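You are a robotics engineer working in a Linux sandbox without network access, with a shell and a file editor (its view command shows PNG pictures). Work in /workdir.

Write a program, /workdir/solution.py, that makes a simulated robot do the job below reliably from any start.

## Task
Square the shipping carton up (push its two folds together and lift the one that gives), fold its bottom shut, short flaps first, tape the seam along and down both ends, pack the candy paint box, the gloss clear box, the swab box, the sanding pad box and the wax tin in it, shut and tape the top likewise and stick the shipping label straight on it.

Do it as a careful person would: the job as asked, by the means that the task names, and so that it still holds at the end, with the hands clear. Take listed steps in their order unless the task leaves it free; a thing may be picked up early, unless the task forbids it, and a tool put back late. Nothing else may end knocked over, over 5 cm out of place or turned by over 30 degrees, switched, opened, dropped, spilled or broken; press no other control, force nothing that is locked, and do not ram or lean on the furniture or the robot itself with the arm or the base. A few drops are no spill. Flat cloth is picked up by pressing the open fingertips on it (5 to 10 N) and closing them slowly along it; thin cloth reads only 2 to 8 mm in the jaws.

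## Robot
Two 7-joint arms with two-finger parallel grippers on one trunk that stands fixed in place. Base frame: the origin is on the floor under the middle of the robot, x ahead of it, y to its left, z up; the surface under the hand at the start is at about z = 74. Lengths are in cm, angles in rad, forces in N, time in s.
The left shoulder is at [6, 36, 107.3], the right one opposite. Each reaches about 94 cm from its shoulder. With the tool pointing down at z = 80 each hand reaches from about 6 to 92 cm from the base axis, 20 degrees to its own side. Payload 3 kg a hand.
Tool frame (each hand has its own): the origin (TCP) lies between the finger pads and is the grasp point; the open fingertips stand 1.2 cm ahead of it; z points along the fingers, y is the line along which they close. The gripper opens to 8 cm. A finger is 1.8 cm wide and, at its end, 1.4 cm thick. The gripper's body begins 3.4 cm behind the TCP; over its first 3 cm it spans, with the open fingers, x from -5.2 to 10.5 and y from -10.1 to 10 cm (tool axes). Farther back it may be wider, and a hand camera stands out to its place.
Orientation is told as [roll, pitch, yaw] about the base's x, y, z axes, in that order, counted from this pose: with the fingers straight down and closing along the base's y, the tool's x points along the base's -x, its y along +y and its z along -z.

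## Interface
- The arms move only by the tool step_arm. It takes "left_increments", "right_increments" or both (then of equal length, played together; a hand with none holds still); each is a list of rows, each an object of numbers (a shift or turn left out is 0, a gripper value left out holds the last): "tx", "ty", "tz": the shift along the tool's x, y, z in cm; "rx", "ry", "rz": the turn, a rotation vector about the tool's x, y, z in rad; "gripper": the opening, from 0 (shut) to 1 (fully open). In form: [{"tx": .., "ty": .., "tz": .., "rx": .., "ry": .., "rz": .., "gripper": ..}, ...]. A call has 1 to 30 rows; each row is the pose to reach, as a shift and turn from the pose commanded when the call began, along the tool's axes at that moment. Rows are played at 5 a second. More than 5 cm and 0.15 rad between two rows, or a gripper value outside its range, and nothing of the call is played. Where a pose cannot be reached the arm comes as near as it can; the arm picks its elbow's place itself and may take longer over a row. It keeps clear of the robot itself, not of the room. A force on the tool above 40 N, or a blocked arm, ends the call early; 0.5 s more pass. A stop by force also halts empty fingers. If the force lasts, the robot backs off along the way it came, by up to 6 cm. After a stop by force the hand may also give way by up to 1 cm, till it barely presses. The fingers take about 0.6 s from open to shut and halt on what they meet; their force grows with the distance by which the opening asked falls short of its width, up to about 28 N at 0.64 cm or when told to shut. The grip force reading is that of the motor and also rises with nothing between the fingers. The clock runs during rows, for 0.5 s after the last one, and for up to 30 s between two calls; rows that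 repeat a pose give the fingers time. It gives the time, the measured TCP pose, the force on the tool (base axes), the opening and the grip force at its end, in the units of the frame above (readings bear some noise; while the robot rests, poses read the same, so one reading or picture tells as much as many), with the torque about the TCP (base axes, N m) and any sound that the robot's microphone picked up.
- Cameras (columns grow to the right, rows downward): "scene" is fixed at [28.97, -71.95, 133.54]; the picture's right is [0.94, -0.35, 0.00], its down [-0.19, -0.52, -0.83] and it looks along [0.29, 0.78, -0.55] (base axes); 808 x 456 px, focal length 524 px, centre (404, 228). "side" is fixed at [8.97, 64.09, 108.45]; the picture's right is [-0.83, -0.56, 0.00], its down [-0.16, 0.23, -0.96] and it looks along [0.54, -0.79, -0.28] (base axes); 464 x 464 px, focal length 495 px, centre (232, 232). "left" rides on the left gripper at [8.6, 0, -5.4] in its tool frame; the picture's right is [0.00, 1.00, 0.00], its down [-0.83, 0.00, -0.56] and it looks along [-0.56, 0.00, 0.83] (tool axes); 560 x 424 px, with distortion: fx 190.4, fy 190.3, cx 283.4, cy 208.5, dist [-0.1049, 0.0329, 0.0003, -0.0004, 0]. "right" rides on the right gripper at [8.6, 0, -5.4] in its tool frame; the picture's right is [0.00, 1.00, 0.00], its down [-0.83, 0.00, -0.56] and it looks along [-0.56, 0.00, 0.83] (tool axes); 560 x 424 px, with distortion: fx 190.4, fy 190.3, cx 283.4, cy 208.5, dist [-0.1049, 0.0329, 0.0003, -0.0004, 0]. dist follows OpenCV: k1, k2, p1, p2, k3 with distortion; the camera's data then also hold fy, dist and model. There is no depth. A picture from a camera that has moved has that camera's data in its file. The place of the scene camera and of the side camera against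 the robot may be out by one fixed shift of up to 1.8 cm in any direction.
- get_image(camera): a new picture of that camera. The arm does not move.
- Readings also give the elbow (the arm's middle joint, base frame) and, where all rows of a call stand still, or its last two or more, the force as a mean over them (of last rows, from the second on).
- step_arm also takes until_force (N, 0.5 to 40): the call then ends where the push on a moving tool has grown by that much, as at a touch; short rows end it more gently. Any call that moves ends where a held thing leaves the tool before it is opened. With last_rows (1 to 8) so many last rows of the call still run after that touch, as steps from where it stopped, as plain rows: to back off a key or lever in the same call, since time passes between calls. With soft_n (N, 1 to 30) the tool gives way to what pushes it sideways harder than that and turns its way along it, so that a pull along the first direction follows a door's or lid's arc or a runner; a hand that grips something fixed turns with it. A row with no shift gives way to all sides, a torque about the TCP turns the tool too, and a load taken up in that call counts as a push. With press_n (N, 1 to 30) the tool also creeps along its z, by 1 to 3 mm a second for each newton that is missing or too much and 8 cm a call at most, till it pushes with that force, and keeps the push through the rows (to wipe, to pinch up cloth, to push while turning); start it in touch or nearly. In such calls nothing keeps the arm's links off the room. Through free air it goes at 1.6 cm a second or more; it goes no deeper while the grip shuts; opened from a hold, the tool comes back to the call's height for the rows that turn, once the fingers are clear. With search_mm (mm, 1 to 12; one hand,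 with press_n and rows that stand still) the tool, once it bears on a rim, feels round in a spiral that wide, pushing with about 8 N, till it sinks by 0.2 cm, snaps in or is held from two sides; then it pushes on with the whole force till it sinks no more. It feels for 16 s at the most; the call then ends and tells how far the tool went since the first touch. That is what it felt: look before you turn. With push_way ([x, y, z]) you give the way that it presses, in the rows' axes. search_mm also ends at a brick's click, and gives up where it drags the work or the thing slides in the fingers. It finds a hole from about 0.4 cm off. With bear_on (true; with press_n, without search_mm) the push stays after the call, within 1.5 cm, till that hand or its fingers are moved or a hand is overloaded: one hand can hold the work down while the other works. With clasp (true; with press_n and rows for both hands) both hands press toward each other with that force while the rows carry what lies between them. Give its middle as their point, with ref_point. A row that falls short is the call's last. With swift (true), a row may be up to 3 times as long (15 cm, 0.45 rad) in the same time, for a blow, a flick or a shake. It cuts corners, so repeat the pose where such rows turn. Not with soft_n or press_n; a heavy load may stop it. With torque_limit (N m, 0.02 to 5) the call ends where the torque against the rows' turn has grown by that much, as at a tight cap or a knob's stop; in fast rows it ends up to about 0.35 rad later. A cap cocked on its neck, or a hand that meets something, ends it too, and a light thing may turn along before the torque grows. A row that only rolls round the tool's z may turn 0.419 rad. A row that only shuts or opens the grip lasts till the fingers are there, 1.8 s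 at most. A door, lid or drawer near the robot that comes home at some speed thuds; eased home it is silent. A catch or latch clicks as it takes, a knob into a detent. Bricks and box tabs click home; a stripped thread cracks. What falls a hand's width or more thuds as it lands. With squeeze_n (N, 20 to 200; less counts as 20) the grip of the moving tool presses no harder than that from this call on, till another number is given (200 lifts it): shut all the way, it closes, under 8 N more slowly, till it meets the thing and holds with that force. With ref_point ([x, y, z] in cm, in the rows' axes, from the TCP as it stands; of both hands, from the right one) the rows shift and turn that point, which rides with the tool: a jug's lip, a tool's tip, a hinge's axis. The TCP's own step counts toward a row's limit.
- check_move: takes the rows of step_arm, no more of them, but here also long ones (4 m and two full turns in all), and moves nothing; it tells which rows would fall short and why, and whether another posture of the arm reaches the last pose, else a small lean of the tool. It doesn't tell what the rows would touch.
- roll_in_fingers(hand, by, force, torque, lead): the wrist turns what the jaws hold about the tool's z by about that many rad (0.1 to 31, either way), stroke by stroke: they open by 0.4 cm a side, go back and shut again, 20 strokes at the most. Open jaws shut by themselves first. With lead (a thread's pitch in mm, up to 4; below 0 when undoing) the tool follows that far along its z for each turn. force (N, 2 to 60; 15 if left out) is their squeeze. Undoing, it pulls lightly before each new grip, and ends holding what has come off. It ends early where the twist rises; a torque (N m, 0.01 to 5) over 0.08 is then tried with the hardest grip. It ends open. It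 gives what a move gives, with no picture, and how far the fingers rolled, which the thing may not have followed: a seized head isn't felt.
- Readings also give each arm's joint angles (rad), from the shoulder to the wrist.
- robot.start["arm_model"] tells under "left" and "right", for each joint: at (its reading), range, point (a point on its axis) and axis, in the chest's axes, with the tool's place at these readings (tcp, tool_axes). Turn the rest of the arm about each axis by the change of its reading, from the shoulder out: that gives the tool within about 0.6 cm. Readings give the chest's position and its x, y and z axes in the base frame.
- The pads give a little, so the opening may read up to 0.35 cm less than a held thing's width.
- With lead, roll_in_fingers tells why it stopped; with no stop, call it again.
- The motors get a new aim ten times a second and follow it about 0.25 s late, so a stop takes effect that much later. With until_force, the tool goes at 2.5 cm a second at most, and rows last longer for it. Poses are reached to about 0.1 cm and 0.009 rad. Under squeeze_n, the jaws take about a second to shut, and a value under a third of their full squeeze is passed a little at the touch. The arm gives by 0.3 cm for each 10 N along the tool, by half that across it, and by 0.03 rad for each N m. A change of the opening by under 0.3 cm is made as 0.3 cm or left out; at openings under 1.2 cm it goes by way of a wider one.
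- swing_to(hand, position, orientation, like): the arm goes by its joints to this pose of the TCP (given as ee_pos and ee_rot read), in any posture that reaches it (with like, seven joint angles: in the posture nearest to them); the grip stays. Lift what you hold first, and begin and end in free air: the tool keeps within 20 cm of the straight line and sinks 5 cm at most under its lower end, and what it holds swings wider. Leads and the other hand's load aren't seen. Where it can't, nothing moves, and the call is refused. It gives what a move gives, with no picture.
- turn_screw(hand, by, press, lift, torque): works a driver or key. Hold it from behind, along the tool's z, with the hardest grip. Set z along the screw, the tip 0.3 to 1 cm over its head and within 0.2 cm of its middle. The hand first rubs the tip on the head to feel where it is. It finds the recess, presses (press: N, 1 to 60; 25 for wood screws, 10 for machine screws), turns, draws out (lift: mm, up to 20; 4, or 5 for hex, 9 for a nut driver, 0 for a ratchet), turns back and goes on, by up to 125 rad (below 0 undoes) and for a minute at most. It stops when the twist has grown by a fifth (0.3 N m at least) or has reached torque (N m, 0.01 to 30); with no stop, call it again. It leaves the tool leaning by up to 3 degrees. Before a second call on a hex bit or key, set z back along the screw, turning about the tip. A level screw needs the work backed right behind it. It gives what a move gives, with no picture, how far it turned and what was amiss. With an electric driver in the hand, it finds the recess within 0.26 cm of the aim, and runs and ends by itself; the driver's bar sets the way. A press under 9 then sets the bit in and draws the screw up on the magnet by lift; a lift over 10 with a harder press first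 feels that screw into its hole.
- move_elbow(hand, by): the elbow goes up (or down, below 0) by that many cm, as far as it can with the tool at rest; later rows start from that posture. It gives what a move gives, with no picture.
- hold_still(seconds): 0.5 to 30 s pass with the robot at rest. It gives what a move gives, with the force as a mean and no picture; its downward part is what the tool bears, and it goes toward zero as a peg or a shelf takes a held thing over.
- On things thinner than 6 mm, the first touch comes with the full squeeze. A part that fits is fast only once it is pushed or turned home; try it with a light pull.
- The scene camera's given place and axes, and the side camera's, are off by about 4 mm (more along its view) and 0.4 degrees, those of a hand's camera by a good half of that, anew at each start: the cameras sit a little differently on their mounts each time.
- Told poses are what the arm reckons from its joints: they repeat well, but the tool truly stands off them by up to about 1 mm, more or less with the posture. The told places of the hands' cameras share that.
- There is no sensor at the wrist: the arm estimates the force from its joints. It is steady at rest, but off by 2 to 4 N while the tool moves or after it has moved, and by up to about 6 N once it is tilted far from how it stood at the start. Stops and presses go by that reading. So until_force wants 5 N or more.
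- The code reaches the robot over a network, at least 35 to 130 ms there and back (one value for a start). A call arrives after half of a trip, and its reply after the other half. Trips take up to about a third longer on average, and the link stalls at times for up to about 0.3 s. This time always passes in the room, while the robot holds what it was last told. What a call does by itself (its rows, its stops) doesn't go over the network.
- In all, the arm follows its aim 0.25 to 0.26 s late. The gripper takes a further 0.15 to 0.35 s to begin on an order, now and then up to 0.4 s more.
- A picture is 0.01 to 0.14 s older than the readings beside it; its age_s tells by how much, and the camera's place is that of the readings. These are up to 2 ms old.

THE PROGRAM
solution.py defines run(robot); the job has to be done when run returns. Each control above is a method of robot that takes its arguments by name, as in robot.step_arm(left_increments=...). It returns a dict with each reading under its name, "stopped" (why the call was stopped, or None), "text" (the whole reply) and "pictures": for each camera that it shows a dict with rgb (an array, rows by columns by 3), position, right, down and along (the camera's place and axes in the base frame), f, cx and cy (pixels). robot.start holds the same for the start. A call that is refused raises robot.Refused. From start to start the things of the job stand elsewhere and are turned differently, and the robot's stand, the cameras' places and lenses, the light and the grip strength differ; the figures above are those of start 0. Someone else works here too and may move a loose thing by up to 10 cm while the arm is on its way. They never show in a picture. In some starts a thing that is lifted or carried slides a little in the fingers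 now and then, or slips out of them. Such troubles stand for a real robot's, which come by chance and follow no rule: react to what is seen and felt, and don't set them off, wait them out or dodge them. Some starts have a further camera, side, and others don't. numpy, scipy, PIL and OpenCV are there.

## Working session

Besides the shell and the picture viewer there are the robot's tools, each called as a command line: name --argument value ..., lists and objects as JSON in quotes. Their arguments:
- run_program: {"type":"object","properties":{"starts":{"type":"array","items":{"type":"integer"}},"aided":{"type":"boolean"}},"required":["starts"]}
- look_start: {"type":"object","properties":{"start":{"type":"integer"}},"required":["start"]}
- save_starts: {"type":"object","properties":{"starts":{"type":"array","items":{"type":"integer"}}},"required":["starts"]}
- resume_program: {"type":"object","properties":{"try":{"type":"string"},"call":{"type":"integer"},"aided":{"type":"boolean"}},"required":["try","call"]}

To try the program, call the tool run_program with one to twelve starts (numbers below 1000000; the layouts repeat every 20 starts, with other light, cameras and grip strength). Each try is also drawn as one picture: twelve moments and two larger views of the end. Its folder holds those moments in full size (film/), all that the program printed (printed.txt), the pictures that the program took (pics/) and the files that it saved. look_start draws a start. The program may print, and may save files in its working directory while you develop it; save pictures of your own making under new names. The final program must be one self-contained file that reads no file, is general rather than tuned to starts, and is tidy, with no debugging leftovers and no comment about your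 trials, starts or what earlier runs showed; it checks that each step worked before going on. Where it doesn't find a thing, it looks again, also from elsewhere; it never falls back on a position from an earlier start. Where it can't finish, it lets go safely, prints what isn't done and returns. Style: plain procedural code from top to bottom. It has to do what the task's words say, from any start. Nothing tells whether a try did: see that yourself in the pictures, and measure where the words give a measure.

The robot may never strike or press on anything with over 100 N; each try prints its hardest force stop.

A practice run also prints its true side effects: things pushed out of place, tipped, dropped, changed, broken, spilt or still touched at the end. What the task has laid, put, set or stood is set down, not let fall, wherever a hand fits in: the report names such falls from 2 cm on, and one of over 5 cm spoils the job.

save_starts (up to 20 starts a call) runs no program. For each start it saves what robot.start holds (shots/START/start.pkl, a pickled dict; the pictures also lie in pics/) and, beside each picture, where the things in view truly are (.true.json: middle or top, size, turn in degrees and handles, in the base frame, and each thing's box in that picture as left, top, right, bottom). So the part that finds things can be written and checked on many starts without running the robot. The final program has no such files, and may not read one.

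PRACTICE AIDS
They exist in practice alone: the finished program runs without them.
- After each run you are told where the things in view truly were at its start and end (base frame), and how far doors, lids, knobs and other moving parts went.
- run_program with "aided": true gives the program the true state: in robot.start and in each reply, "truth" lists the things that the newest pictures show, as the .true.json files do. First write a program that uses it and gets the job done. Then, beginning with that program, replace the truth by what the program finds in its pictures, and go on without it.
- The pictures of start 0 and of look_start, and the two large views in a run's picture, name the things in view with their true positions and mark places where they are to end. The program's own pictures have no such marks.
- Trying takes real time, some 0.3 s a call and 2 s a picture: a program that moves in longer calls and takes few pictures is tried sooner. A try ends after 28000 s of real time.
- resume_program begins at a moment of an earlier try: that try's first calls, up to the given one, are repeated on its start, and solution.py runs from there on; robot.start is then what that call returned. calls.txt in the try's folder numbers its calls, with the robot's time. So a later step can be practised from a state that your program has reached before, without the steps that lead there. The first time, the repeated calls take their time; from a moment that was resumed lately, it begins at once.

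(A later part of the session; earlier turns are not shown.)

```bash
cd /workdir && ls fin parts tmp | head -100 && wc -l fin/*.py && cat fin/d_square.py
```

```text
fin:
a_head.py
b_move.py
c_look.py
c_seek.py
d_square.py
dev.py
e_flaps.py
f_tape.py
g_pack.py
h_label.py
i_run.py
t1.py
t2.py
tc.py

parts:
am.py
arm.py
base0.py
c_stub.py
h2.py
h3.py
sq.py
t1.py
t10.py
t2.py
t3.py
t4.py
t5.py
t6.py
t6head.txt
t7.py
t8.py
t9.py

tmp:
a.png
b.png
col.py
e.py
e1.py
e2.py
e3.py
e4.py
e5.py
e6.py
e7.py
e8.py
final.py
g1.py
g2.py
g3.py
g4.py
g5.py
g6.py
g7.py
g8.py
k.py
k1.py
k10.py
k11.py
k12.py
k13.py
k14.py
k15.py
k16.py
k17.py
k18.py
k19.py
k2.py
k20.py
k21.py
k22.py
k23.py
k24.py
k3.py
k30.py
k31.py
k32.py
k4.py
k40.py
k41.py
k5.py
k6.py
k7.py
k8.py
k9.py
l11.txt
l18.txt
lay.py
lay2.py
layouts.pkl
ld.py
m.png
m1.png
m2.png
o.png
ov.py
ret.py
   75 fin/a_head.py
  245 fin/b_move.py
  203 fin/c_look.py
   81 fin/c_seek.py
  244 fin/d_square.py
   83 fin/dev.py
   65 fin/e_flaps.py
  325 fin/f_tape.py
  161 fin/g_pack.py
   99 fin/h_label.py
   44 fin/i_run.py
   23 fin/t1.py
   18 fin/t2.py
   12 fin/tc.py
 1678 total
# ---------------------------------------------------------------- squaring the carton up

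def pinch(way):
    """How hard the hands push towards each other."""
    return (force('left') - force('right')) @ way / 2


def slide_flat(place):
    """Press the fingertips of both hands on the flat carton and slide it to where its folds can be reached."""
    def hands(share, above=0.0):
        now = place + (FLAT_SPOT - place) * share
        frame = rot(Z, now[2])
        return {hand: tip_at(at_height(now, height[hand] + above) + frame @ [-2.0, along, 0], frame @ axes(-Z, Y))
                for hand, along in (('left', 14.0), ('right', -10.0))}

    height = {hand: TABLE + 1.3 for hand in HANDS}
    follow([hands(0, 12)], grip=4.4)
    follow([hands(0, 1)], step=2.5, until_force=15)
    idle = {hand: force(hand)[2] for hand in HANDS}
    for _ in range(8):
        follow([hands(0)], step=0.4)
        light = [hand for hand in HANDS if force(hand)[2] - idle[hand] < 5]
        if not light:
            break
        height.update({hand: height[hand] - 0.13 for hand in light})
    follow([hands(share) for share in np.linspace(0, 1, 6)[1:]], step=0.7, turn=0.04)
    shift_both(Z * 3, Z * 3)
    shift_both(Z * 10 + Y * 6, Z * 10 - Y * 8)


def tube(corner, angle, lean):
    """The lying carton, opened by angle and leaning on its lower right corner: its left fold, the way up its
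    short walls and the way out of the right one."""
    up = Z * sin(angle - lean) - Y * cos(angle - lean)
    return corner + LONG * (Y * cos(lean) + Z * sin(lean)), up, np.cross(X, up)


def corner_of(place, angle):
    return at_height(place, TABLE + CARD) + Y * (SHORT * cos(angle) - LONG) / 2


def leaning(tilt):
    """Fingers that close along x and point down, the wrist leaning to the left by tilt."""
    return rot(X, -tilt) @ axes(-Z, Y)


def prise_open(place):
    """Push the folds together, lift the right one, and crease the walls so far that they stay half open."""
    first = corner_of(place, 0)
    last = first - Y * 10

    def hands(angle, squeeze, corner):
        tilt = np.interp(angle, [38, 100], [0, 42])
        rise = max(0.3 * ramp(angle, 15, 35) + 2.2 * sin(tilt),                  # keeps the fingers off the table
                   11.4 * sin(tilt) - 4.6 * cos(tilt) + 0.8)                     # keeps the camera off the table
        fold, up, out = tube(corner, angle, np.degrees(np.arcsin(rise / LONG)))
        heel = max(0.0, 1 - angle / 25)                                          # keeps the hand off the tape roll
        left = fold + Y * (CARD * sin(angle) * (1 - tilt / 42) - squeeze) - Z * 0.15
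        right = corner + up * SHORT + out * CARD + Y * squeeze - Z * (0.4 - 0.3 * heel)
        return {'left': tip_at(left, leaning(tilt), -1), 'right': tip_at(right, rot(Y, -5.5 * heel) @ leaning(0), 1)}

    follow([raised(hands(2, -1.0, first), 12)], grip=4.4)
    follow([hands(2, -1.0, first)], step=1.5, until_force=15)
    idle, squeeze = pinch(Y), -0.2
    while True:
        follow([hands(2, squeeze, first)], step=0.3)
        push = pinch(Y) - idle
        if push > 26:
            break
        squeeze += min(0.3, (29 - push) * 0.02)
        if squeeze > 1.8:
            raise Trouble('the folds were not between the hands')
    LOG('pinch', push, squeeze, FF())
    for angles in np.linspace(2, 10, 9), np.linspace(10, 60, 22), np.linspace(60, 100, 13):
        follow([hands(angle, np.interp(angle, [6, 20, 40], [squeeze, 0.3, 0.1]),
                      first + (last - first) * np.interp(angle, [22, 60], [0, 1])) for angle in angles[1:]])
    wait(3)
    follow([hands(angle, 0.1, last) for angle in np.linspace(100, 50, 15)[1:]])
    shift_both(Y + Z * 0.3, -Y * 3, step=0.5)
    shift_both(Z * 20, Z * 10)


def overfold(corner, start):
    """Take the half open carton by its short walls and hold it far past square, so that it springs back to square."""
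    def hands(angle, squeeze=0.1, slid=0.0):
        share = np.clip((angle - 50) / 40, 0, 1)
        fold, up, out = tube(corner + Y * slid, angle, max(0.0, angle - 90))
        left = fold + up * (6.4 + share) - out * (CARD - squeeze)
        right = corner + up * SHORT + out * CARD + Y * (squeeze + slid) - Z * 1.4
        return {'left': tip_at(left, leaning(10 + 42 * share), -1),
                'right': tip_at(right, leaning(-np.interp(angle, [90, 135], [0, 42])), 1)}

    follow([raised(hands(start, -2), 14), hands(start, -2)], grip=4.4, step=2)
    follow([hands(start)], step=0.5)
    follow([hands(angle) for angle in np.arange(start, 90, 2.5)])
    follow([hands(angle, 0.2, np.interp(angle, [105, 134], [0, 4])) for angle in np.linspace(90, 134, 23)])
    wait(4.5)
    follow([hands(angle, 0.2, 4) for angle in np.linspace(134, 98, 16)[1:]])
    shift_both(Y * 1.5 + Z * 0.3, -Y * 8, step=0.5)
    shift_both(Z * 16, Z * 12)


def square_up():
    """Work on the lying carton, a look before each move, until its walls stand square."""
    shapes = {0: FLAT_SHAPE} | {angle: lying_shape(angle) for angle in (30, 40, 50, 60, 70, 80, 90)}
    for hand in HANDS:
        park(hand)
    for _ in range(8):
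        place, angle, _ = find_carton(shapes, FLAT_SPOT)
        if angle == 90:
            return
        if angle:
            overfold(corner_of(place, angle), angle - 5)
        elif near(place, FLAT_SPOT, 1.2, 2.5):
            prise_open(place)
        else:
            slide_flat(place)
    raise Trouble('the carton would not stay square')


# ---------------------------------------------------------------- carrying the carton between both hands

ROLLED = rot(Y, 90)


def clasp_poses(middle, frame, half):
    """Both hands' fingertips half from middle along the frame's y, cameras towards its z, wrists clear of the bench."""
    tilt, frame = 3 + 12 * frame[2, 2], frame @ rot(Y, -10)
    return {hand: tip_at(middle + frame @ [0, side * half, FINGER], frame @ axes([0, -side * cos(tilt), -sin(tilt)], Z), 1)
            for hand, side in zip(HANDS, (1, -1))}


def reach_for_clasp(middle, frame):
    """Bring both hands beside the carton, above where they will clasp it."""
    along, above = frame[:, 1], at_height(middle, 104)
    shift_both(Y * 6, -Y * 6)
    for hand, pose in clasp_poses(above, np.column_stack([np.cross(along, Z), along, Z]), 21).items():
        travel(hand, pose, 'clasp', rise=3)
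    follow([clasp_poses(above - Z * 7, frame, 17)], grip=2.4)


def clasp(middle, frame):
    """Close both hands on the carton's short walls. Gives their half distance."""
    follow([clasp_poses(middle, frame, 14.5)], grip=2.4)
    follow([clasp_poses(middle, frame, 13.0)], step=1.0)
    idle = pinch(frame[:, 1])
    for half in np.arange(12.15, 11.3, -0.1):
        follow([clasp_poses(middle, frame, half)], step=0.5)
        if pinch(frame[:, 1]) - idle > 10:
            LOG('clasp', half, pinch(frame[:, 1]) - idle)
            return half
    raise Trouble('the carton was not between the hands')


def carry(start, goal, height):
    """Clasp the carton at start, roll it at a height and set it down at goal (both poses of the clasp)."""
    half = clasp(*start)
    aloft = [(at_height(middle, height), frame) for middle, frame in (start, goal)]
    try:
        follow([clasp_poses(*aloft[0], half)], step=2)
        follow([clasp_poses(*between(*aloft, share), half) for share in np.linspace(0, 1, 17)[1:]])
        follow([clasp_poses(at_height(goal[0], min(height, goal[0][2] + 1)), goal[1], half)], step=2)
        follow([clasp_poses(*goal, half)], step=0.4)
        LOG('down', FF())
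    except Trouble:
        shift_both(-Z * 12, -Z * 12, step=1, until_force=8, may_stop=True)
        raise
    finally:
        shift_both(goal[1][:, 1] * 2.5, -goal[1][:, 1] * 2.5, step=1, may_stop=True)


def holding_carton(place, top):
    """The clasp's pose on the carton when it stands at a place, on its open flaps or on its bottom."""
    frame = rot(Z, place[2])
    if top == TOP_INVERTED:
        return at_height(place, 90.2), frame @ ROLLED
    return at_height(place, TABLE) + frame @ [-6.4, 0, 8.3], frame


def carry_to(spot, start, top, height):
    """Carry the carton to a spot. The clasp sets it there more exactly than the cameras see it,
    so what they see next tells by how much they are off."""
    goal = holding_carton(spot, top)
    carry(start, goal, height)
    follow([clasp_poses(at_height(spot, 96), goal[1], 18), clasp_poses(at_height(spot, 104), rot(Z, spot[2]), 21)])
    place = find_carton(standing_shapes(top) | {'lying': lying_shape(90)}, spot)[0]
    if near(place, spot, 1.2, 4):
        state.bias = state.bias + 0.8 * (spot - place)
    LOG('bias', state.bias)


def stand_up():
    """Roll the lying carton on to its top flaps at the station."""
    shapes = {'lying': lying_shape(90), 'standing': standing_shape(TOP_INVERTED, 0, 0)}
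    place, posture, _ = find_carton(shapes, FLAT_SPOT)
    if posture == 'lying':
        frame = rot(Z, place[2])
        grasp = at_height(place, TABLE + CARD + SHORT / 2) - frame[:, 0] * 2.55
        reach_for_clasp(grasp, frame)
        carry_to(STATION, (grasp, frame), TOP_INVERTED, 97)
    if find_carton(shapes, STATION)[1] != 'standing':
        raise Trouble('the carton is still lying')


def carton_posture():
    """Where the taped carton is, and whether it is inverted, lying or upright."""
    shapes = {'standing': standing_shape(TOP_UPRIGHT, 0, 0), 'lying': lying_shape(90, WALL / 2 + CARD)}
    place, posture, views = find_carton(shapes, STATION)
    if posture == 'standing':
        posture = 'inverted' if min(tape_along(views, place, TOP_INVERTED)[-2:]) > TAPE_SHOWS else 'upright'
    return place, posture


def turn_over():
    """Roll the carton twice, from its open flaps on to its side and on to its bottom."""
    place, posture = carton_posture()
    if posture == 'inverted':
        start, place = holding_carton(place, TOP_INVERTED), np.array([44.85, -11.0, 0.0])
        reach_for_clasp(*start)
        carry(start, (at_height(place, TABLE + CARD + SHORT / 2) - X * 2.55, np.eye(3)), 97)
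    if posture != 'upright':
        frame = rot(Z, place[2])
        grasp = at_height(place, TABLE + CARD + SHORT / 2) + frame @ [3.05, 0, 6.4]
        if posture == 'lying':
            reach_for_clasp(grasp, frame)
        follow([clasp_poses(grasp + Z * 3, turn, 14.5) for turn in (frame, frame @ ROLLED)])
        carry_to(STATION, (grasp, frame @ ROLLED), TOP_UPRIGHT, 97)
    if carton_posture()[1] != 'upright':
        raise Trouble('the carton does not stand on its bottom')


def find_standing(top, spot=STATION, slack=3.0):
    """Find the standing carton, and bring it to a spot if it is off by more than slack.
    Gives its place, the angles of its upper short and long flaps, and the views."""
    for _ in range(3):
        place, flaps, views = find_carton(standing_shapes(top), spot)
        if near(place, spot, slack, 2 * slack):
            return place, flaps, views
        start = holding_carton(place, top)
        reach_for_clasp(*start)
        carry_to(spot, start, top, start[0][2] + 0.3)
    raise Trouble('the carton would not stay at its place')
```

```bash
cd /workdir && cat fin/c_look.py fin/c_seek.py
```

```text
# ---------------------------------------------------------------- matching outlines in the hand cameras' pictures

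def ramp(values, low, high):
    return np.clip((values - low) / (high - low), 0, 1)


# How much a pixel is of a colour, from the logarithms of red / green, blue / green and its brightness.
COLOURS = {
    'card': lambda r, b, light: ramp(r - b, 0.17, 0.33) * ramp(r, 0.0, 0.08),
    'red': lambda r, b, light: ramp(r + b, 0.12, 0.4) * ramp(r, 0.1, 0.25),
    'blue': lambda r, b, light: ramp(b - r, 0.15, 0.45) * ramp(b, 0.0, 0.1),
    'green': lambda r, b, light: ramp(-r, 0.0, 0.38) * ramp(-b, -0.05, 0.05),
    'yellow': lambda r, b, light: ramp(-b - 1.5 * np.abs(r - 0.08), 0.25, 0.5),
    'grey': lambda r, b, light: ramp(np.hypot(r, b), 0.2, 0.1),
    'white': lambda r, b, light: ramp(np.hypot(r, b), 0.2, 0.12) * ramp(light, -0.2, 0.25),
}


def log_colours(picture):
    return np.log(cv2.GaussianBlur(picture['rgb'].astype(np.float32), (0, 0), 0.7) + 4)


def grey_of(picture):
    """The colour that a camera gives the grey body of its own hand."""
    return np.median(log_colours(picture)[380:420, 100:460], axis=(0, 1))


def view_from(picture, grey, width):
    """A picture's true colours, the part that the hand (open by width) leaves free, and the camera's pose."""
    red, green, blue = np.moveaxis(log_colours(picture) - grey, 2, 0)
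    rows, columns = np.indices(red.shape)
    free = (rows > 3) & (rows < np.where(np.abs(columns - picture['cx']) < 9 * width - 6, 352, 256))
    return SimpleNamespace(lens=picture, colours=(red - green, blue - green, (red + green + blue) / 3),
                           free=free.astype(np.float32), position=np.array(picture['position']),
                           frame=np.column_stack([picture['right'], picture['down'], picture['along']]))


def look(hand, width=None):
    picture = state.robot.get_image(camera=hand)['pictures'][hand]
    KEEP(hand, picture)
    return view_from(picture, state.grey[hand], width or opening(hand))


def seen_from(view, origin, frame):
    """The same view, with its camera's pose told in another frame."""
    return SimpleNamespace(**vars(view) | {'position': (view.position - origin) @ frame, 'frame': frame.T @ view.frame})


def on_screen(view, points):
    """Where points fall on the plane one unit in front of the camera."""
    local = (points - view.position) @ view.frame
    return local[..., :2] / np.maximum(local[..., 2:], 0.5)


def sample(view, image, points):
    """An image's values where the camera sees these points (an array of n x m x 3), 0 outside it."""
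    lens, flat = view.lens, on_screen(view, points)
    squared = (flat ** 2).sum(axis=-1, keepdims=True)
    bent = flat * (1 + lens['dist'][0] * squared + lens['dist'][1] * squared ** 2)
    pixels = np.clip(bent * [lens['f'], lens['fy']] + [lens['cx'], lens['cy']], -9, 9999)
    return cv2.remap(image, pixels.astype(np.float32), None, cv2.INTER_LINEAR)


def prism(outline, low, high):
    """The faces of an upright prism."""
    bottom, top = (np.array([[*corner, z] for corner in outline]) for z in (low, high))
    return [bottom, top] + [np.array([bottom[k - 1], bottom[k], top[k], top[k - 1]]) for k in range(len(outline))]


def block(half_x, half_y, low, high, x=0.0, y=0.0):
    return prism([(x + u * half_x, y + v * half_y) for u, v in ((-1, -1), (1, -1), (1, 1), (-1, 1))], low, high)


def drum(radius, low, high, x=0.0, y=0.0):
    return prism([(x + radius * cos(angle), y + radius * sin(angle)) for angle in range(0, 360, 15)], low, high)


def placed(points, places):
    """Points (n x 3) turned and shifted to each of the places (x, y, yaw)."""
    x, y, yaw = np.atleast_2d(places).T[..., None]
    u, v, w = points.T
    return np.stack([x + u * cos(yaw) - v * sin(yaw), y + u * sin(yaw) + v * cos(yaw), w + 0 * x], axis=-1)


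def outline(view, faces, place, spacing):
    """Points on the outline of the faces as the camera sees them at a place, and the way outward from each."""
    eye = rot(Z, -place[2]) @ (view.position - [place[0], place[1], 0])
    edges = {tuple(sorted((tuple(face[k - 1]), tuple(face[k])))) for face in faces for k in range(len(face))}
    points, normals = [], []
    for start, end in np.array(sorted(edges)):
        count = int(np.ceil(np.linalg.norm(end - start) / spacing))
        points += [start + (end - start) * (k + 0.5) / count for k in range(count)] * 2
        normal = unit(np.cross(end - start, start - eye))
        normals += [normal] * count + [-normal] * count
    points, normals = np.array(points), np.array(normals)
    probes = on_screen(view, placed(points + normals * 0.01, place)[0])
    covered = np.zeros(len(points), bool)
    for face in faces:
        corners = on_screen(view, placed(face, place)[0])
        sides, spokes = np.roll(corners, -1, axis=0) - corners, probes[:, None] - corners
        turns = sides[:, 0] * spokes[..., 1] - sides[:, 1] * spokes[..., 0]
        covered |= (turns > 0).all(axis=1) | (turns < 0).all(axis=1)
    return points[~covered], normals[~covered]


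def contrast(view, image, points, normals, places, depth):
    """For each place, how many of the outline's points have the colour inside them and not outside."""
    total = []
    for some in np.array_split(places, 1 + len(places) // 2000):
        step = sum(sample(view, image, placed(points - normals * gap, some))
                   - sample(view, image, placed(points + normals * gap, some)) for gap in (depth / 2.5, depth)) / 2
        total.append((step * sample(view, view.free, placed(points, some))).sum(axis=1))
    return np.concatenate(total)


def match(views, colour, faces, guess, reach, turn, step=1.0):
    """The place (x, y, yaw), within reach and turn of a guess, where the faces' outline fits a colour's edges best,
    and the share of that outline which shows there."""
    images = [cv2.GaussianBlur(COLOURS[colour](*view.colours).astype(np.float32), (0, 0), 1.2) for view in views]
    radius = max(np.hypot(face[:, 0], face[:, 1]).max() for face in faces)
    place, shifts, turns = np.array(guess, float), int(reach / step), int(np.radians(turn) * radius / step)
    while step > 0.03:
        grid = np.mgrid[-shifts:shifts + 1, -shifts:shifts + 1, -turns:turns + 1].reshape(3, -1).T
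        places = place + grid * [step, step, np.degrees(step / radius)]
        outlines = [outline(view, faces, place, radius / 12) for view in views]
        score = sum(contrast(view, image, *edge, places, max(1.5 * step, 0.4))
                    for view, image, edge in zip(views, images, outlines))
        place, step, shifts, turns = places[score.argmax()], step / 2, 2, 2 if turn else 0
    count = sum(len(points) for points, _ in outlines)
    shown = sum(sample(view, view.free, placed(points, place)).sum() for view, (points, _) in zip(views, outlines))
    LOG_MATCH(colour, place - guess, score.max() / max(shown, 0.7 * count))
    return place, score.max() / max(shown, 0.7 * count)


# ---------------------------------------------------------------- the shapes of things

FLAT_SHAPE = block(13.75, 20.3, TABLE, TABLE + 0.7, y=-0.3)
GUN_HUB = drum(3.6, 2.4, 2.5, x=12.6, y=2.56)


def gun_looks(attitude, yaw=0):
    """The colour and shape by which the tape gun is known on the bench: handle and hub, side plate, or handle and roll."""
    handle = block(6.5, GUN_WIDTH / 2, -1.5, 1.5, x=0.6)
    if attitude == 'hub up':
        colour, faces = 'red', handle + GUN_HUB
    elif attitude == 'hub down':
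        colour, faces = 'grey', prism([(5.3, 1.4), (5.3, -4.2), (16, -4.2), (23.9, 2.9), (23.3, 3.7)], 2.7, 2.9)
    else:
        standing = rot(Y, -21) @ rot(X, -90)
        colour, faces = 'card', [face @ standing.T for face in handle + drum(5.3, -2.5, 2.5, x=12.6, y=2.56)]
    return colour, [face @ rot(Z, yaw).T + Z * GUN_HEIGHT for face in faces]


def handle_shape(height, pitch):
    return [face @ rot(Y, pitch).T + Z * height for face in block(6.5, GUN_WIDTH / 2, -1.5, 1.5)]


def lying_shape(angle, near=WALL / 2 + FLAP):
    """The carton on one long wall, its short walls raised by angle, reaching near towards the robot."""
    lean = np.array([-cos(angle), sin(angle)]) * HINGE_SHORT
    middle = np.array([0, TABLE + CARD / 2 + lean[1]])
    corners = [middle + [side * (HINGE_LONG + CARD / 2), level * CARD / 2] + level * lean
               for side, level in ((-1, -1), (1, -1), (1, 1), (-1, 1))]
    return [face[:, [2, 0, 1]] for face in prism(corners, -near, WALL / 2 + FLAP)]


def standing_shape(top, short, long):
    """The standing carton with its upper short and long flaps folded inward by these angles."""
    faces = block(HINGE_SHORT + 0.15, HINGE_LONG + 0.15, TABLE, top - 0.2)
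    for out, half, hinge, drop, angle in ((X, 11.9, HINGE_SHORT, 0.25, long), (Y, 8.2, HINGE_LONG, 0.55, short)):
        for side in (out, -out):
            root, wide = side * (hinge + 0.1) + Z * (top - drop), np.cross(Z, side) * half
            end = root + FLAP * (Z * cos(angle) - side * sin(angle))
            faces.append(np.array([root - wide, root + wide, end + wide, end - wide]))
    return faces


def standing_shapes(top):
    return {flaps: standing_shape(top, *flaps) for flaps in ((0, 0), (90, 0), (90, 15), (90, HALF_SHUT), (90, 90))}


def good_shape(good, base):
    length, width, height = good.size
    if length == width:
        return drum(width / 2, base + height - 0.3, base + height)
    return block(length / 2, width / 2, base, base + height)


def fallen_shapes(good):
    """The shapes that one of the goods may have after a fall, by their heights. Its thin side is along y if not up."""
    length, width, height = good.size
    shapes = {height: good_shape(good, BOARD)}
    if length == width:
        band = [face @ rot(X, 90) for face in drum(width / 2, -height / 2, height / 2)]    # only its top looks grey
        return shapes | {width: [face + Z * (BOARD + width / 2) for face in band if face[:, 2].min() > 0.3]}
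    return shapes | {tall: block(wide / 2, height / 2, BOARD, BOARD + tall)
                     for wide, tall in ((length, width), (width, length)) if tall > height + 0.5}


def label_shape(height):
    return block(LABEL / 2, 3.8, height, height)[:1]


# ---------------------------------------------------------------- finding things

def half_turns(degrees):
    """The same angle between -180 and 180."""
    return (degrees + 180) % 360 - 180


def near(place, other, distance, turn):
    return np.hypot(*(place - other)[:2]) < distance and abs(half_turns(place[2] - other[2])) < turn


def view_pose(target, side, back, height):
    """Fingers down, with the camera back from the target towards side."""
    return at_height(at_height(target, 0) + side * (back - CAMERA), height), axes(-Z, side)


def look_from(hand, pose, posture='down', rise=3.0, roll=0.0):
    if np.greater(apart(state.aim[hand], pose), (0.5, 0.05)).any():
        travel(hand, pose, posture, rise, roll)
    if opening(hand) < 4:
        set_grip(hand, 6)
    return look(hand)


def find(name, views_of, looks, area, reach, turn, clear, step=1.0):
    """Search an area for a thing, if need be again from higher up and from either side.
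    Gives its place, the key of the looks (colour and shape) that fit it best, and the views."""
    for aside, higher in (0, 0), (0, 5), (7, 5), (-7, 5):
        views = views_of(area + Y * aside, higher)
        fits = {key: match(views, colour, faces, area, reach, turn, step) for key, (colour, faces) in looks.items()}
        best = max(fits, key=lambda key: fits[key][1])
        LOG_FIT(name, best, fits)
        if fits[best][1] > clear:
            return fits[best][0], best, views
    raise Trouble(name + ' was not found')


def close_in(name, hand, hover, colour, faces, place, turn, grip):
    """Hover over a thing and look again, until it lies right where the hand is aimed."""
    for _ in range(4):
        move(hand, hover(place), grip=grip)
        aimed, (place, quality) = place, match([look(hand)], colour, faces, place, 12, turn)
        LOG_FIT(name, 'near', {'near': (place, quality)})
        if quality < 0.4:
            break
        if near(place, aimed, 1.5, 5):
            return place
    raise Trouble(name + ' was lost from sight')


def find_carton(shapes, area):
    """Look at the carton with both hands, from the left and from the right."""
    def views_of(target, higher):
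        return [look_from(hand, view_pose(target, rot(Z, area[2]) @ unit([-0.6, side, 0]), 22, 113 + higher), roll=-50)
                for hand, side in zip(HANDS, (1, -1))]

    looks = {key: ('card', faces) for key, faces in shapes.items()}
    place, shape, views = find('the carton', views_of, looks, area, 14, 40, 0.25)
    return place + state.bias, shape, views


def check_carton(hands, faces, place):
    """Look from where the hands hover whether the carton is still at its place."""
    seen, quality = match([look(hand) for hand in hands], 'card', faces, place, 12, 20)
    LOG(' hover', seen - place, quality)
    if quality > 0.3 and not near(seen, place, 1.5, 4):
        raise Trouble('the carton has been moved')


def tape_along(views, place, top):
    """How much more amber than the card beside it the carton is along its seam and on both end walls."""
    middle, (across, along, _) = at_height(place, top), rot(Z, place[2]).T
    spots = [middle + along * way for way in np.linspace(-10, 10, 7)]
    spots += [middle + along * side * (HINGE_LONG + CARD / 2) - Z * 2.5 for side in (1, -1)]
    points = np.array(spots)[:, None] + across * np.array([-4.6, -4, 4, 4.6, -1, -0.4, 0.4, 1])[:, None]
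    left, right = (sample(view, view.colours[0] - view.colours[1], points) for view in views)
    left, right = (amber[:, 4:].mean(axis=1) - amber[:, :4].mean(axis=1) for amber in (left, right))
    LOG('tape shows', left, right)
    return [*np.maximum(left, right)[:-2], left[-2], right[-1]]
```

```bash
cd /workdir && cat fin/a_head.py fin/b_move.py fin/i_run.py; cat tmp/k40.py; ls runs 2>/dev/null | tail -5; ls
```

```text
"""Set up a shipping carton, pack it, tape it shut and label it, with two arms.

Lengths are in cm and angles in degrees. A pose is (position, axes), the axes being the columns of a matrix.
A place is (x, y, yaw). On the carton, across is away from the robot and along follows the seam to the left.
"""
from types import SimpleNamespace

import cv2
import numpy as np
from scipy.spatial.transform import Rotation

X, Y, Z = np.eye(3)
HANDS = ('left', 'right')
TABLE = 74.0
TIP = 1.2                    # fingertips ahead of the TCP
FINGER = 0.9                 # half the width of a finger
CAMERA = 8.6                 # the hand camera's place along the tool's x

LONG, SHORT, WALL, FLAP, CARD = 24.0, 17.0, 10.1, 8.6, 0.35
HINGE_LONG, HINGE_SHORT = 12.15, 8.65    # from the carton's middle to the middle planes of its walls
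HALF_SHUT = 50                           # the angle to which folded long flaps spring back
TOP_INVERTED, TOP_UPRIGHT = 92.9, 84.5   # the shut flaps, with the carton on its open flaps and on its bottom

# The tape gun, from the middle of its handle: forward, towards the roll, and along the roll's axis.
GUN_GRIP, GUN_ROLLER = np.array([5.0, 0.0, 0.8]), np.array([23.4, -3.45, 0.0])
GUN_HEIGHT, GUN_WIDTH = 76.9, 2.2        # the lying gun's handle
TAPE_SHOWS = 0.08                        # the least contrast of tape on card
LABEL, LABEL_HEIGHT = 11.4, 81.5         # the label's length, and its height on the feeder
LABEL_END = 3.3, -4.1                    # where its free end goes, along and across the carton

# The goods in the order of packing. They form a narrow stack that the short flaps can swing past.
# stowed: along, across and height above the carton's floor, the hand's place across, its lean along and its pitch across.
BOARD, FLOOR = 74.8, 74.7
GOODS = [SimpleNamespace(name=name, colour=colour, size=size, stowed=stowed) for name, colour, size, stowed in (
    ('candy paint box', 'red', (10.4, 4.0, 3.8), (2.7, 2.9, -0.25, 2.9, 7, 0)),
    ('gloss clear box', 'blue', (10.4, 4.0, 3.8), (-2.2, -2.4, -0.25, -3.9, -2, 8)),
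    ('swab box', 'green', (8.0, 4.5, 2.2), (0.4, 4.2, 3.7, 3.0, 0, 0)),
    ('sanding pad box', 'yellow', (7.4, 5.2, 3.0), (-0.2, -4.45, 3.7, -3.0, 0, 0)),
    ('wax tin', 'grey', (5.2, 5.2, 2.6), (0.4, 3.0, 5.95, 3.0, 0, 0)))]

# Where there is room for both hands: for the flat carton, for folding, packing and taping, and for labelling.
FLAT_SPOT, STATION, LABEL_SPOT = np.array([[44.5, -15.0, 0.0], [51.0, -10.0, 10.0], [50.0, -5.5, 0.0]])

# A free lane in which the tape gun can be tipped over after it has slipped.
GUN_LANE = np.array([49.0, -57.0, 45.0])

# The parts of the bench that are searched for the goods, the tape gun and the label.
GOODS_AREA, GUN_AREA, LABEL_AREA = np.array([[50.0, 19.5, 0.0], [41.0, -48.0, 0.0], [69.0, -28.5, 0.0]])

# Arm postures (joint angles) from which the moves that follow stay within the joints' ranges.
POSTURES = {
    'left down': [0.09, 0.06, 0.03, 2.21, 0.0, 0.87, 0.12],
    'right down': [0.2, -0.02, 0.13, 2.07, 0.0, 1.1, 0.32],
    'left clasp': [0.49, 0.2, 0.08, 2.32, 1.76, 0.88, 0.68],
    'right clasp': [0.03, 0.06, -0.39, 2.44, 1.05, 1.45, 0.59],
    'left at front flap': [0.38, -0.5, 0.6, 2.7, -0.1, 0.7, -0.35],
    'right at back flap': [-0.3, 0.74, 0.75, 1.2, -0.4, 1.72, -1.35],
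    'left on flaps': [0.47, -0.03, 0.2, 2.18, 0.38, 0.7, -0.89],
    'left over gun': [0.06, 0.61, 0.59, 1.63, 0.0, 1.32, -2.35],
    'right elbow out': [-2.03, -0.14, 1.86, 2.5, 0.15, -0.21, -1.15],
    'right at gun': [-2.2, 0.75, 1.55, 2.72, -1.6, 0.3, -2.5],
    'right taping high': [-1.89, 1.2, 1.35, 2.5, -1.95, 0.0, 1.25],
    'right taping low': [-1.74, 1.31, 1.18, 2.37, -2.36, -0.05, 1.56],
    'right gun hanging': [-2.4, 1.5, 1.84, 2.6, -0.8, 1.0, -0.76],
    'right at label': [-0.56, 0.08, 0.71, 2.51, -2.75, 0.4, 1.25],
    'right labelling': [-1.37, 1.3, 1.51, 2.53, -0.7, 0.7, -2.64],
}

state = SimpleNamespace()


class Trouble(Exception):
    """A step that did not work."""


# ---------------------------------------------------------------- geometry

def sin(degrees):
    return np.sin(np.radians(degrees))


def cos(degrees):
    return np.cos(np.radians(degrees))


def unit(vector):
    return np.asarray(vector, float) / np.linalg.norm(vector)


def rot(axis, degrees):
    return Rotation.from_rotvec(unit(axis) * np.radians(degrees)).as_matrix()


def axes(z, x):
    """Tool axes with the fingers along z and the camera towards x."""
    z = unit(z)
    x = unit(x - z * (x @ z))
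    return np.column_stack([x, np.cross(z, x), z])


DOWN = axes(-Z, -X)


def at_height(point, z):
    return np.array([point[0], point[1], z])


def shifted(pose, by):
    return pose[0] + by, pose[1]


def raised(poses, by):
    return {hand: shifted(pose, Z * by) for hand, pose in poses.items()}


def tip_at(point, turn, edge=0):
    """The pose that puts the fingertips (edge: -1 or 1 for their edges along the tool's x) at a point."""
    return point - turn @ [edge * FINGER, 0, TIP], turn


def between(start, end, share):
    twist = Rotation.from_matrix(start[1].T @ end[1]).as_rotvec()
    return start[0] + (end[0] - start[0]) * share, start[1] @ Rotation.from_rotvec(twist * share).as_matrix()


def apart(one, other):
    """The distance (cm) and the turn (rad) between two poses."""
    return np.linalg.norm(other[0] - one[0]), Rotation.from_matrix(one[1].T @ other[1]).magnitude()


# ---------------------------------------------------------------- moving the arms

def measured(hand):
    turn = Rotation.from_euler('xyz', state.last[hand + '_ee_rot']).as_matrix()
    return np.array(state.last[hand + '_ee_pos']), turn @ DOWN


def force(hand):
    return np.array(state.last[hand + '_wrist_force'])


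def opening(hand):
    return state.last[hand + '_gripper_width']


def take_reply(reply):
    state.last = reply
    LOG_HEARD(reply)


def rows_through(waypoints, step, turn):
    """Fill a list of {hand: pose} with poses in between, so that no row is longer than step and turn."""
    rows, now = [], dict(state.aim)
    for goal in waypoints:
        gaps = [apart(now[hand], pose) for hand, pose in goal.items()]
        count = max(1, int(np.ceil(max(max(far / step, twist / turn) for far, twist in gaps) - 1e-6)))
        rows += [{hand: between(now[hand], pose, k / count) for hand, pose in goal.items()}
                 for k in range(1, count + 1)]
        now.update(goal)
    return rows


def follow(waypoints, grip=None, step=4.0, turn=0.14, may_stop=False, **options):
    """Move one hand or both through waypoints, with the fingers opened to grip (cm). True if they got there."""
    rows = rows_through(waypoints, step, turn)
    for first in range(0, len(rows), 30):
        part, increments = rows[first:first + 30], {}
        for hand in part[0]:
            origin, frame = state.aim[hand]
            increments[hand + '_increments'] = []
            for row in part:
                values = [*frame.T @ (row[hand][0] - origin), *Rotation.from_matrix(frame.T @ row[hand][1]).as_rotvec()]
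                increment = dict(zip(('tx', 'ty', 'tz', 'rx', 'ry', 'rz'), map(float, values)))
                if grip is not None:
                    increment['gripper'] = float(min(1.0, grip / 8))
                increments[hand + '_increments'].append(increment)
        take_reply(state.robot.step_arm(**increments, **options))
        state.aim.update(part[-1])
        stop = state.last['stopped']
        if stop or 'out of reach' in state.last['text']:
            LOG('!!', stop, [line[:230] for line in state.last['text'].split('\n') if 'out of reach' in line])
            state.aim.update({hand: measured(hand) for hand in part[0]})
            if not stop and all(np.less(apart(state.aim[hand], pose), (1.5, 0.1)).all() for hand, pose in part[-1].items()):
                continue
            if may_stop:
                return False
            raise Trouble('a move ended early: ' + (stop or 'out of reach'))
    return True


def move(hand, pose, **options):
    return follow([{hand: pose}], **options)


def shift(hand, by, **options):
    return move(hand, shifted(state.aim[hand], by), **options)


def shift_both(left, right, **options):
    return follow([{'left': shifted(state.aim['left'], left), 'right': shifted(state.aim['right'], right)}], **options)


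def move_exactly(hand, pose, **options):
    """Move through free air, then take out what earlier touches have left between aim and pose."""
    move(hand, pose, **options)
    state.aim[hand] = measured(hand)
    move(hand, pose)


def set_grip(hand, width):
    follow([{hand: state.aim[hand]}] * 7, grip=width, may_stop=True)


def wait(seconds):
    take_reply(state.robot.hold_still(seconds=seconds))


def arm_pose(hand, joints):
    """The tool's pose at these joint angles, and its Jacobian (shifts in units of 30 cm)."""
    model = state.arms[hand]
    turn, offset, points, hinges = np.eye(3), np.zeros(3), [], []
    for point, axis, angle in zip(np.array(model['point']), np.array(model['axis']), joints - model['at']):
        points.append(turn @ point + offset)
        hinges.append(turn @ axis)
        joint = rot(axis, np.degrees(angle))
        offset, turn = offset + turn @ (point - joint @ point), turn @ joint
    tcp = turn @ model['tcp'] + offset
    jacobian = np.vstack([np.cross(hinges, tcp - np.array(points)).T / 30, np.transpose(hinges)])
    tool = Rotation.from_matrix(turn @ np.transpose(model['tool_axes'])).as_matrix()
    return (tcp + state.last['chest position'], tool), jacobian


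def joints_for(hand, joints, position, turn=None):
    """Joint angles near the given ones that bring the tool to a position and, if given, to these axes."""
    low, high = np.transpose(state.arms[hand]['range'])
    joints, margin = np.array(joints, float), 0.25 if turn is None else 0.08
    for _ in range(40):
        (tcp, tool), jacobian = arm_pose(hand, joints)
        error = (position - tcp) / 30
        if turn is not None:
            error = np.r_[error, Rotation.from_matrix(turn @ tool.T).as_rotvec()]
        jacobian = jacobian[:len(error)]
        change = jacobian.T @ np.linalg.solve(jacobian @ jacobian.T + 2e-3 * np.eye(len(error)), error)
        largest = np.abs(change).max()
        joints = np.clip(joints + change * min(1, 0.3 / (largest + 1e-9)), low + margin, high - margin)
        if largest < 1e-3:
            break
    return joints


def swing(hand, pose, joints):
    """Go by the joints to a pose. Where the arm finds no way, go a part of the way so and the rest in a line."""
    now = np.array(state.last[hand + '_joint angles'])
    for share in 1, 0.9, 0.8, 0.65, 0.5, 0.3:
        like = now + (joints - now) * share
        position, turn = pose if share == 1 else arm_pose(hand, like)[0]
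        orientation = Rotation.from_matrix(turn @ DOWN.T).as_euler('xyz')
        try:
            take_reply(state.robot.swing_to(hand=hand, position=position.tolist(), orientation=orientation.tolist(),
                                            like=like.tolist()))
        except state.robot.Refused:
            LOG('!! refused', hand, share, like)
            continue
        state.aim[hand] = measured(hand)
        if state.last['stopped']:
            raise Trouble('a swing ended early: ' + state.last['stopped'])
        if share == 1:
            return
        break
    move(hand, pose)


def straying(hand, start, end):
    """How far the TCP leaves the straight line when the joints go from start to end."""
    one, midway, other = (arm_pose(hand, joints)[0][0] for joints in (start, (start + end) / 2, end))
    return np.linalg.norm(midway - (one + other) / 2)


def travel(hand, pose, posture, rise=0.0, roll=0.0):
    """Go by the joints to a pose in a named posture (its last joint turned on by roll), on an arc rise high."""
    start, origin = np.array(state.last[hand + '_joint angles']), measured(hand)[0]
    end = joints_for(hand, np.array(POSTURES[f'{hand} {posture}']) + np.radians(roll) * np.eye(7)[6], *pose)
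    for hops in range(1 + int(np.abs(end - start).max() / 0.8), 12):
        stops = [joints_for(hand, start + (end - start) * share,
                            origin + (pose[0] - origin) * share + Z * rise * sin(180 * share))
                 for share in np.arange(1, hops) / hops]
        if max(straying(hand, *pair) for pair in zip([start] + stops, stops + [end])) < 3:
            break
    for joints in stops:
        swing(hand, arm_pose(hand, joints)[0], joints)
    swing(hand, pose, end)


def swing_elbow():
    """Bring the right arm into the posture between those with its elbow up and those with it out to the side."""
    travel('right', arm_pose('right', np.array(POSTURES['right elbow out']))[0], 'elbow out')


def park(hand, rise=4.0):
    """Bring a hand to its own side, fingers down, clear of the work."""
    if hand == 'right' and state.last['right_joint angles'][0] < -1.6:
        swing_elbow()
    travel(hand, (np.array([48.0, 36.0 if hand == 'left' else -44.0, 106.0]), DOWN), 'down', rise)


def back_off(hand):
    """Draw a hand back from whatever it touches, and raise it."""
    state.aim[hand] = measured(hand)
    shift(hand, -state.aim[hand][1][:, 2] * 2, step=1, may_stop=True)
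    shift(hand, Z * max(2.0, 104 - state.aim[hand][0][2]), step=2, may_stop=True)


def let_go(hand):
    """Set down on the bench whatever a parked hand still holds."""
    if opening(hand) > 1 and state.last[hand + '_gripper_force'] > 8:
        shift(hand, -Z * 30, step=1, until_force=6, may_stop=True)
        set_grip(hand, 8)
        back_off(hand)


# ---------------------------------------------------------------- the job

STEPS = [('square the carton up', square_up),
         ('stand it on its top flaps', stand_up),
         ('fold the bottom shut', fold_flaps, TOP_INVERTED),
         ('tape the bottom', tape_seam, TOP_INVERTED),
         ('turn the carton over', turn_over),
         *[('pack the ' + good.name, pack, good) for good in GOODS],
         ('fold the top shut', fold_flaps, TOP_UPRIGHT),
         ('tape the top', tape_seam, TOP_UPRIGHT),
         ('stick the label on', stick_label)]


def attempt(name, step, *arguments):
    """Run a step, and after trouble clear the hands and run it again. True if it worked."""
    for _ in range(8):
        try:
            LOG_STEP(name)
            step(*arguments)
            return True
        except (Trouble, state.robot.Refused) as trouble:
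            print(f'Trouble while trying to {name}: {trouble}')
            LOG_TROUBLE(trouble)
        try:
            for hand in HANDS:
                back_off(hand)
            for hand in HANDS:
                park(hand)
                let_go(hand)
        except Trouble as trouble:
            print(f'Trouble while clearing the hands: {trouble}')
    return False


def run(robot):
    state.robot, state.last, state.arms = robot, robot.start, robot.start['arm_model']
    state.aim = {hand: measured(hand) for hand in HANDS}
    state.grey = {hand: grey_of(robot.start['pictures'][hand]) for hand in HANDS}
    state.bias = np.zeros(3)
    for done, step in enumerate(STEPS):
        if not attempt(*step):
            print('Not done: ' + '; '.join(name for name, *_ in STEPS[done:]) + '.')
            return
    print('The carton is packed, taped and labelled.')
exec(open('/workdir/tmp/ld.py').read())
def LOG_MATCH(*a): pass
def V(r,n):
    d=pickle.load(open(glob.glob(f'/workdir/runs/{r}*/v{n:03d}_*')[0],'rb')); v=view_from(d['pic'],d['grey'],d['width']); v.truth={t['name']:t for t in d['truth'] or []}; return v
if __name__=='__main__':
  ims=[]
  for r,n in (('081',3),('081',4),('081',7),('081',8),('081',1),('081',10),('077_start19',74)):
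    v=V(r,n); t=v.truth['wax tin']; c=np.array(t['centre']); f=on_screen(v,c); x,y=(f*v.lens['f']*(1-.1*(f@f))+[v.lens['cx'],v.lens['cy']]).astype(int)
    cr=lambda im:cv2.resize(im[y-33:y+33,x-33:x+33],None,fx=3,fy=3,interpolation=cv2.INTER_CUBIC)
    m=COLOURS['grey'](*v.colours); ims.append(np.vstack([cr(v.lens['rgb']),cr(np.dstack([(m*255).astype(np.uint8)]*3))]))
  cv2.imwrite('/workdir/tmp/o.png',np.hstack(ims)[:,:,::-1])
088_start28
089_start23
089_start28
090_start23
090_start28
__pycache__
calls.sh
crop.sh
fin
fin_063
fin_070
fin_old
kin.py
last.sh
lg.sh
logs.sh
mk.sh
mk2.sh
mkfinal.py
mont.py
parts
pics
pk.py
py
runs
shots
show.sh
solution.py
start0
sum.py
tmp
vis.py
```

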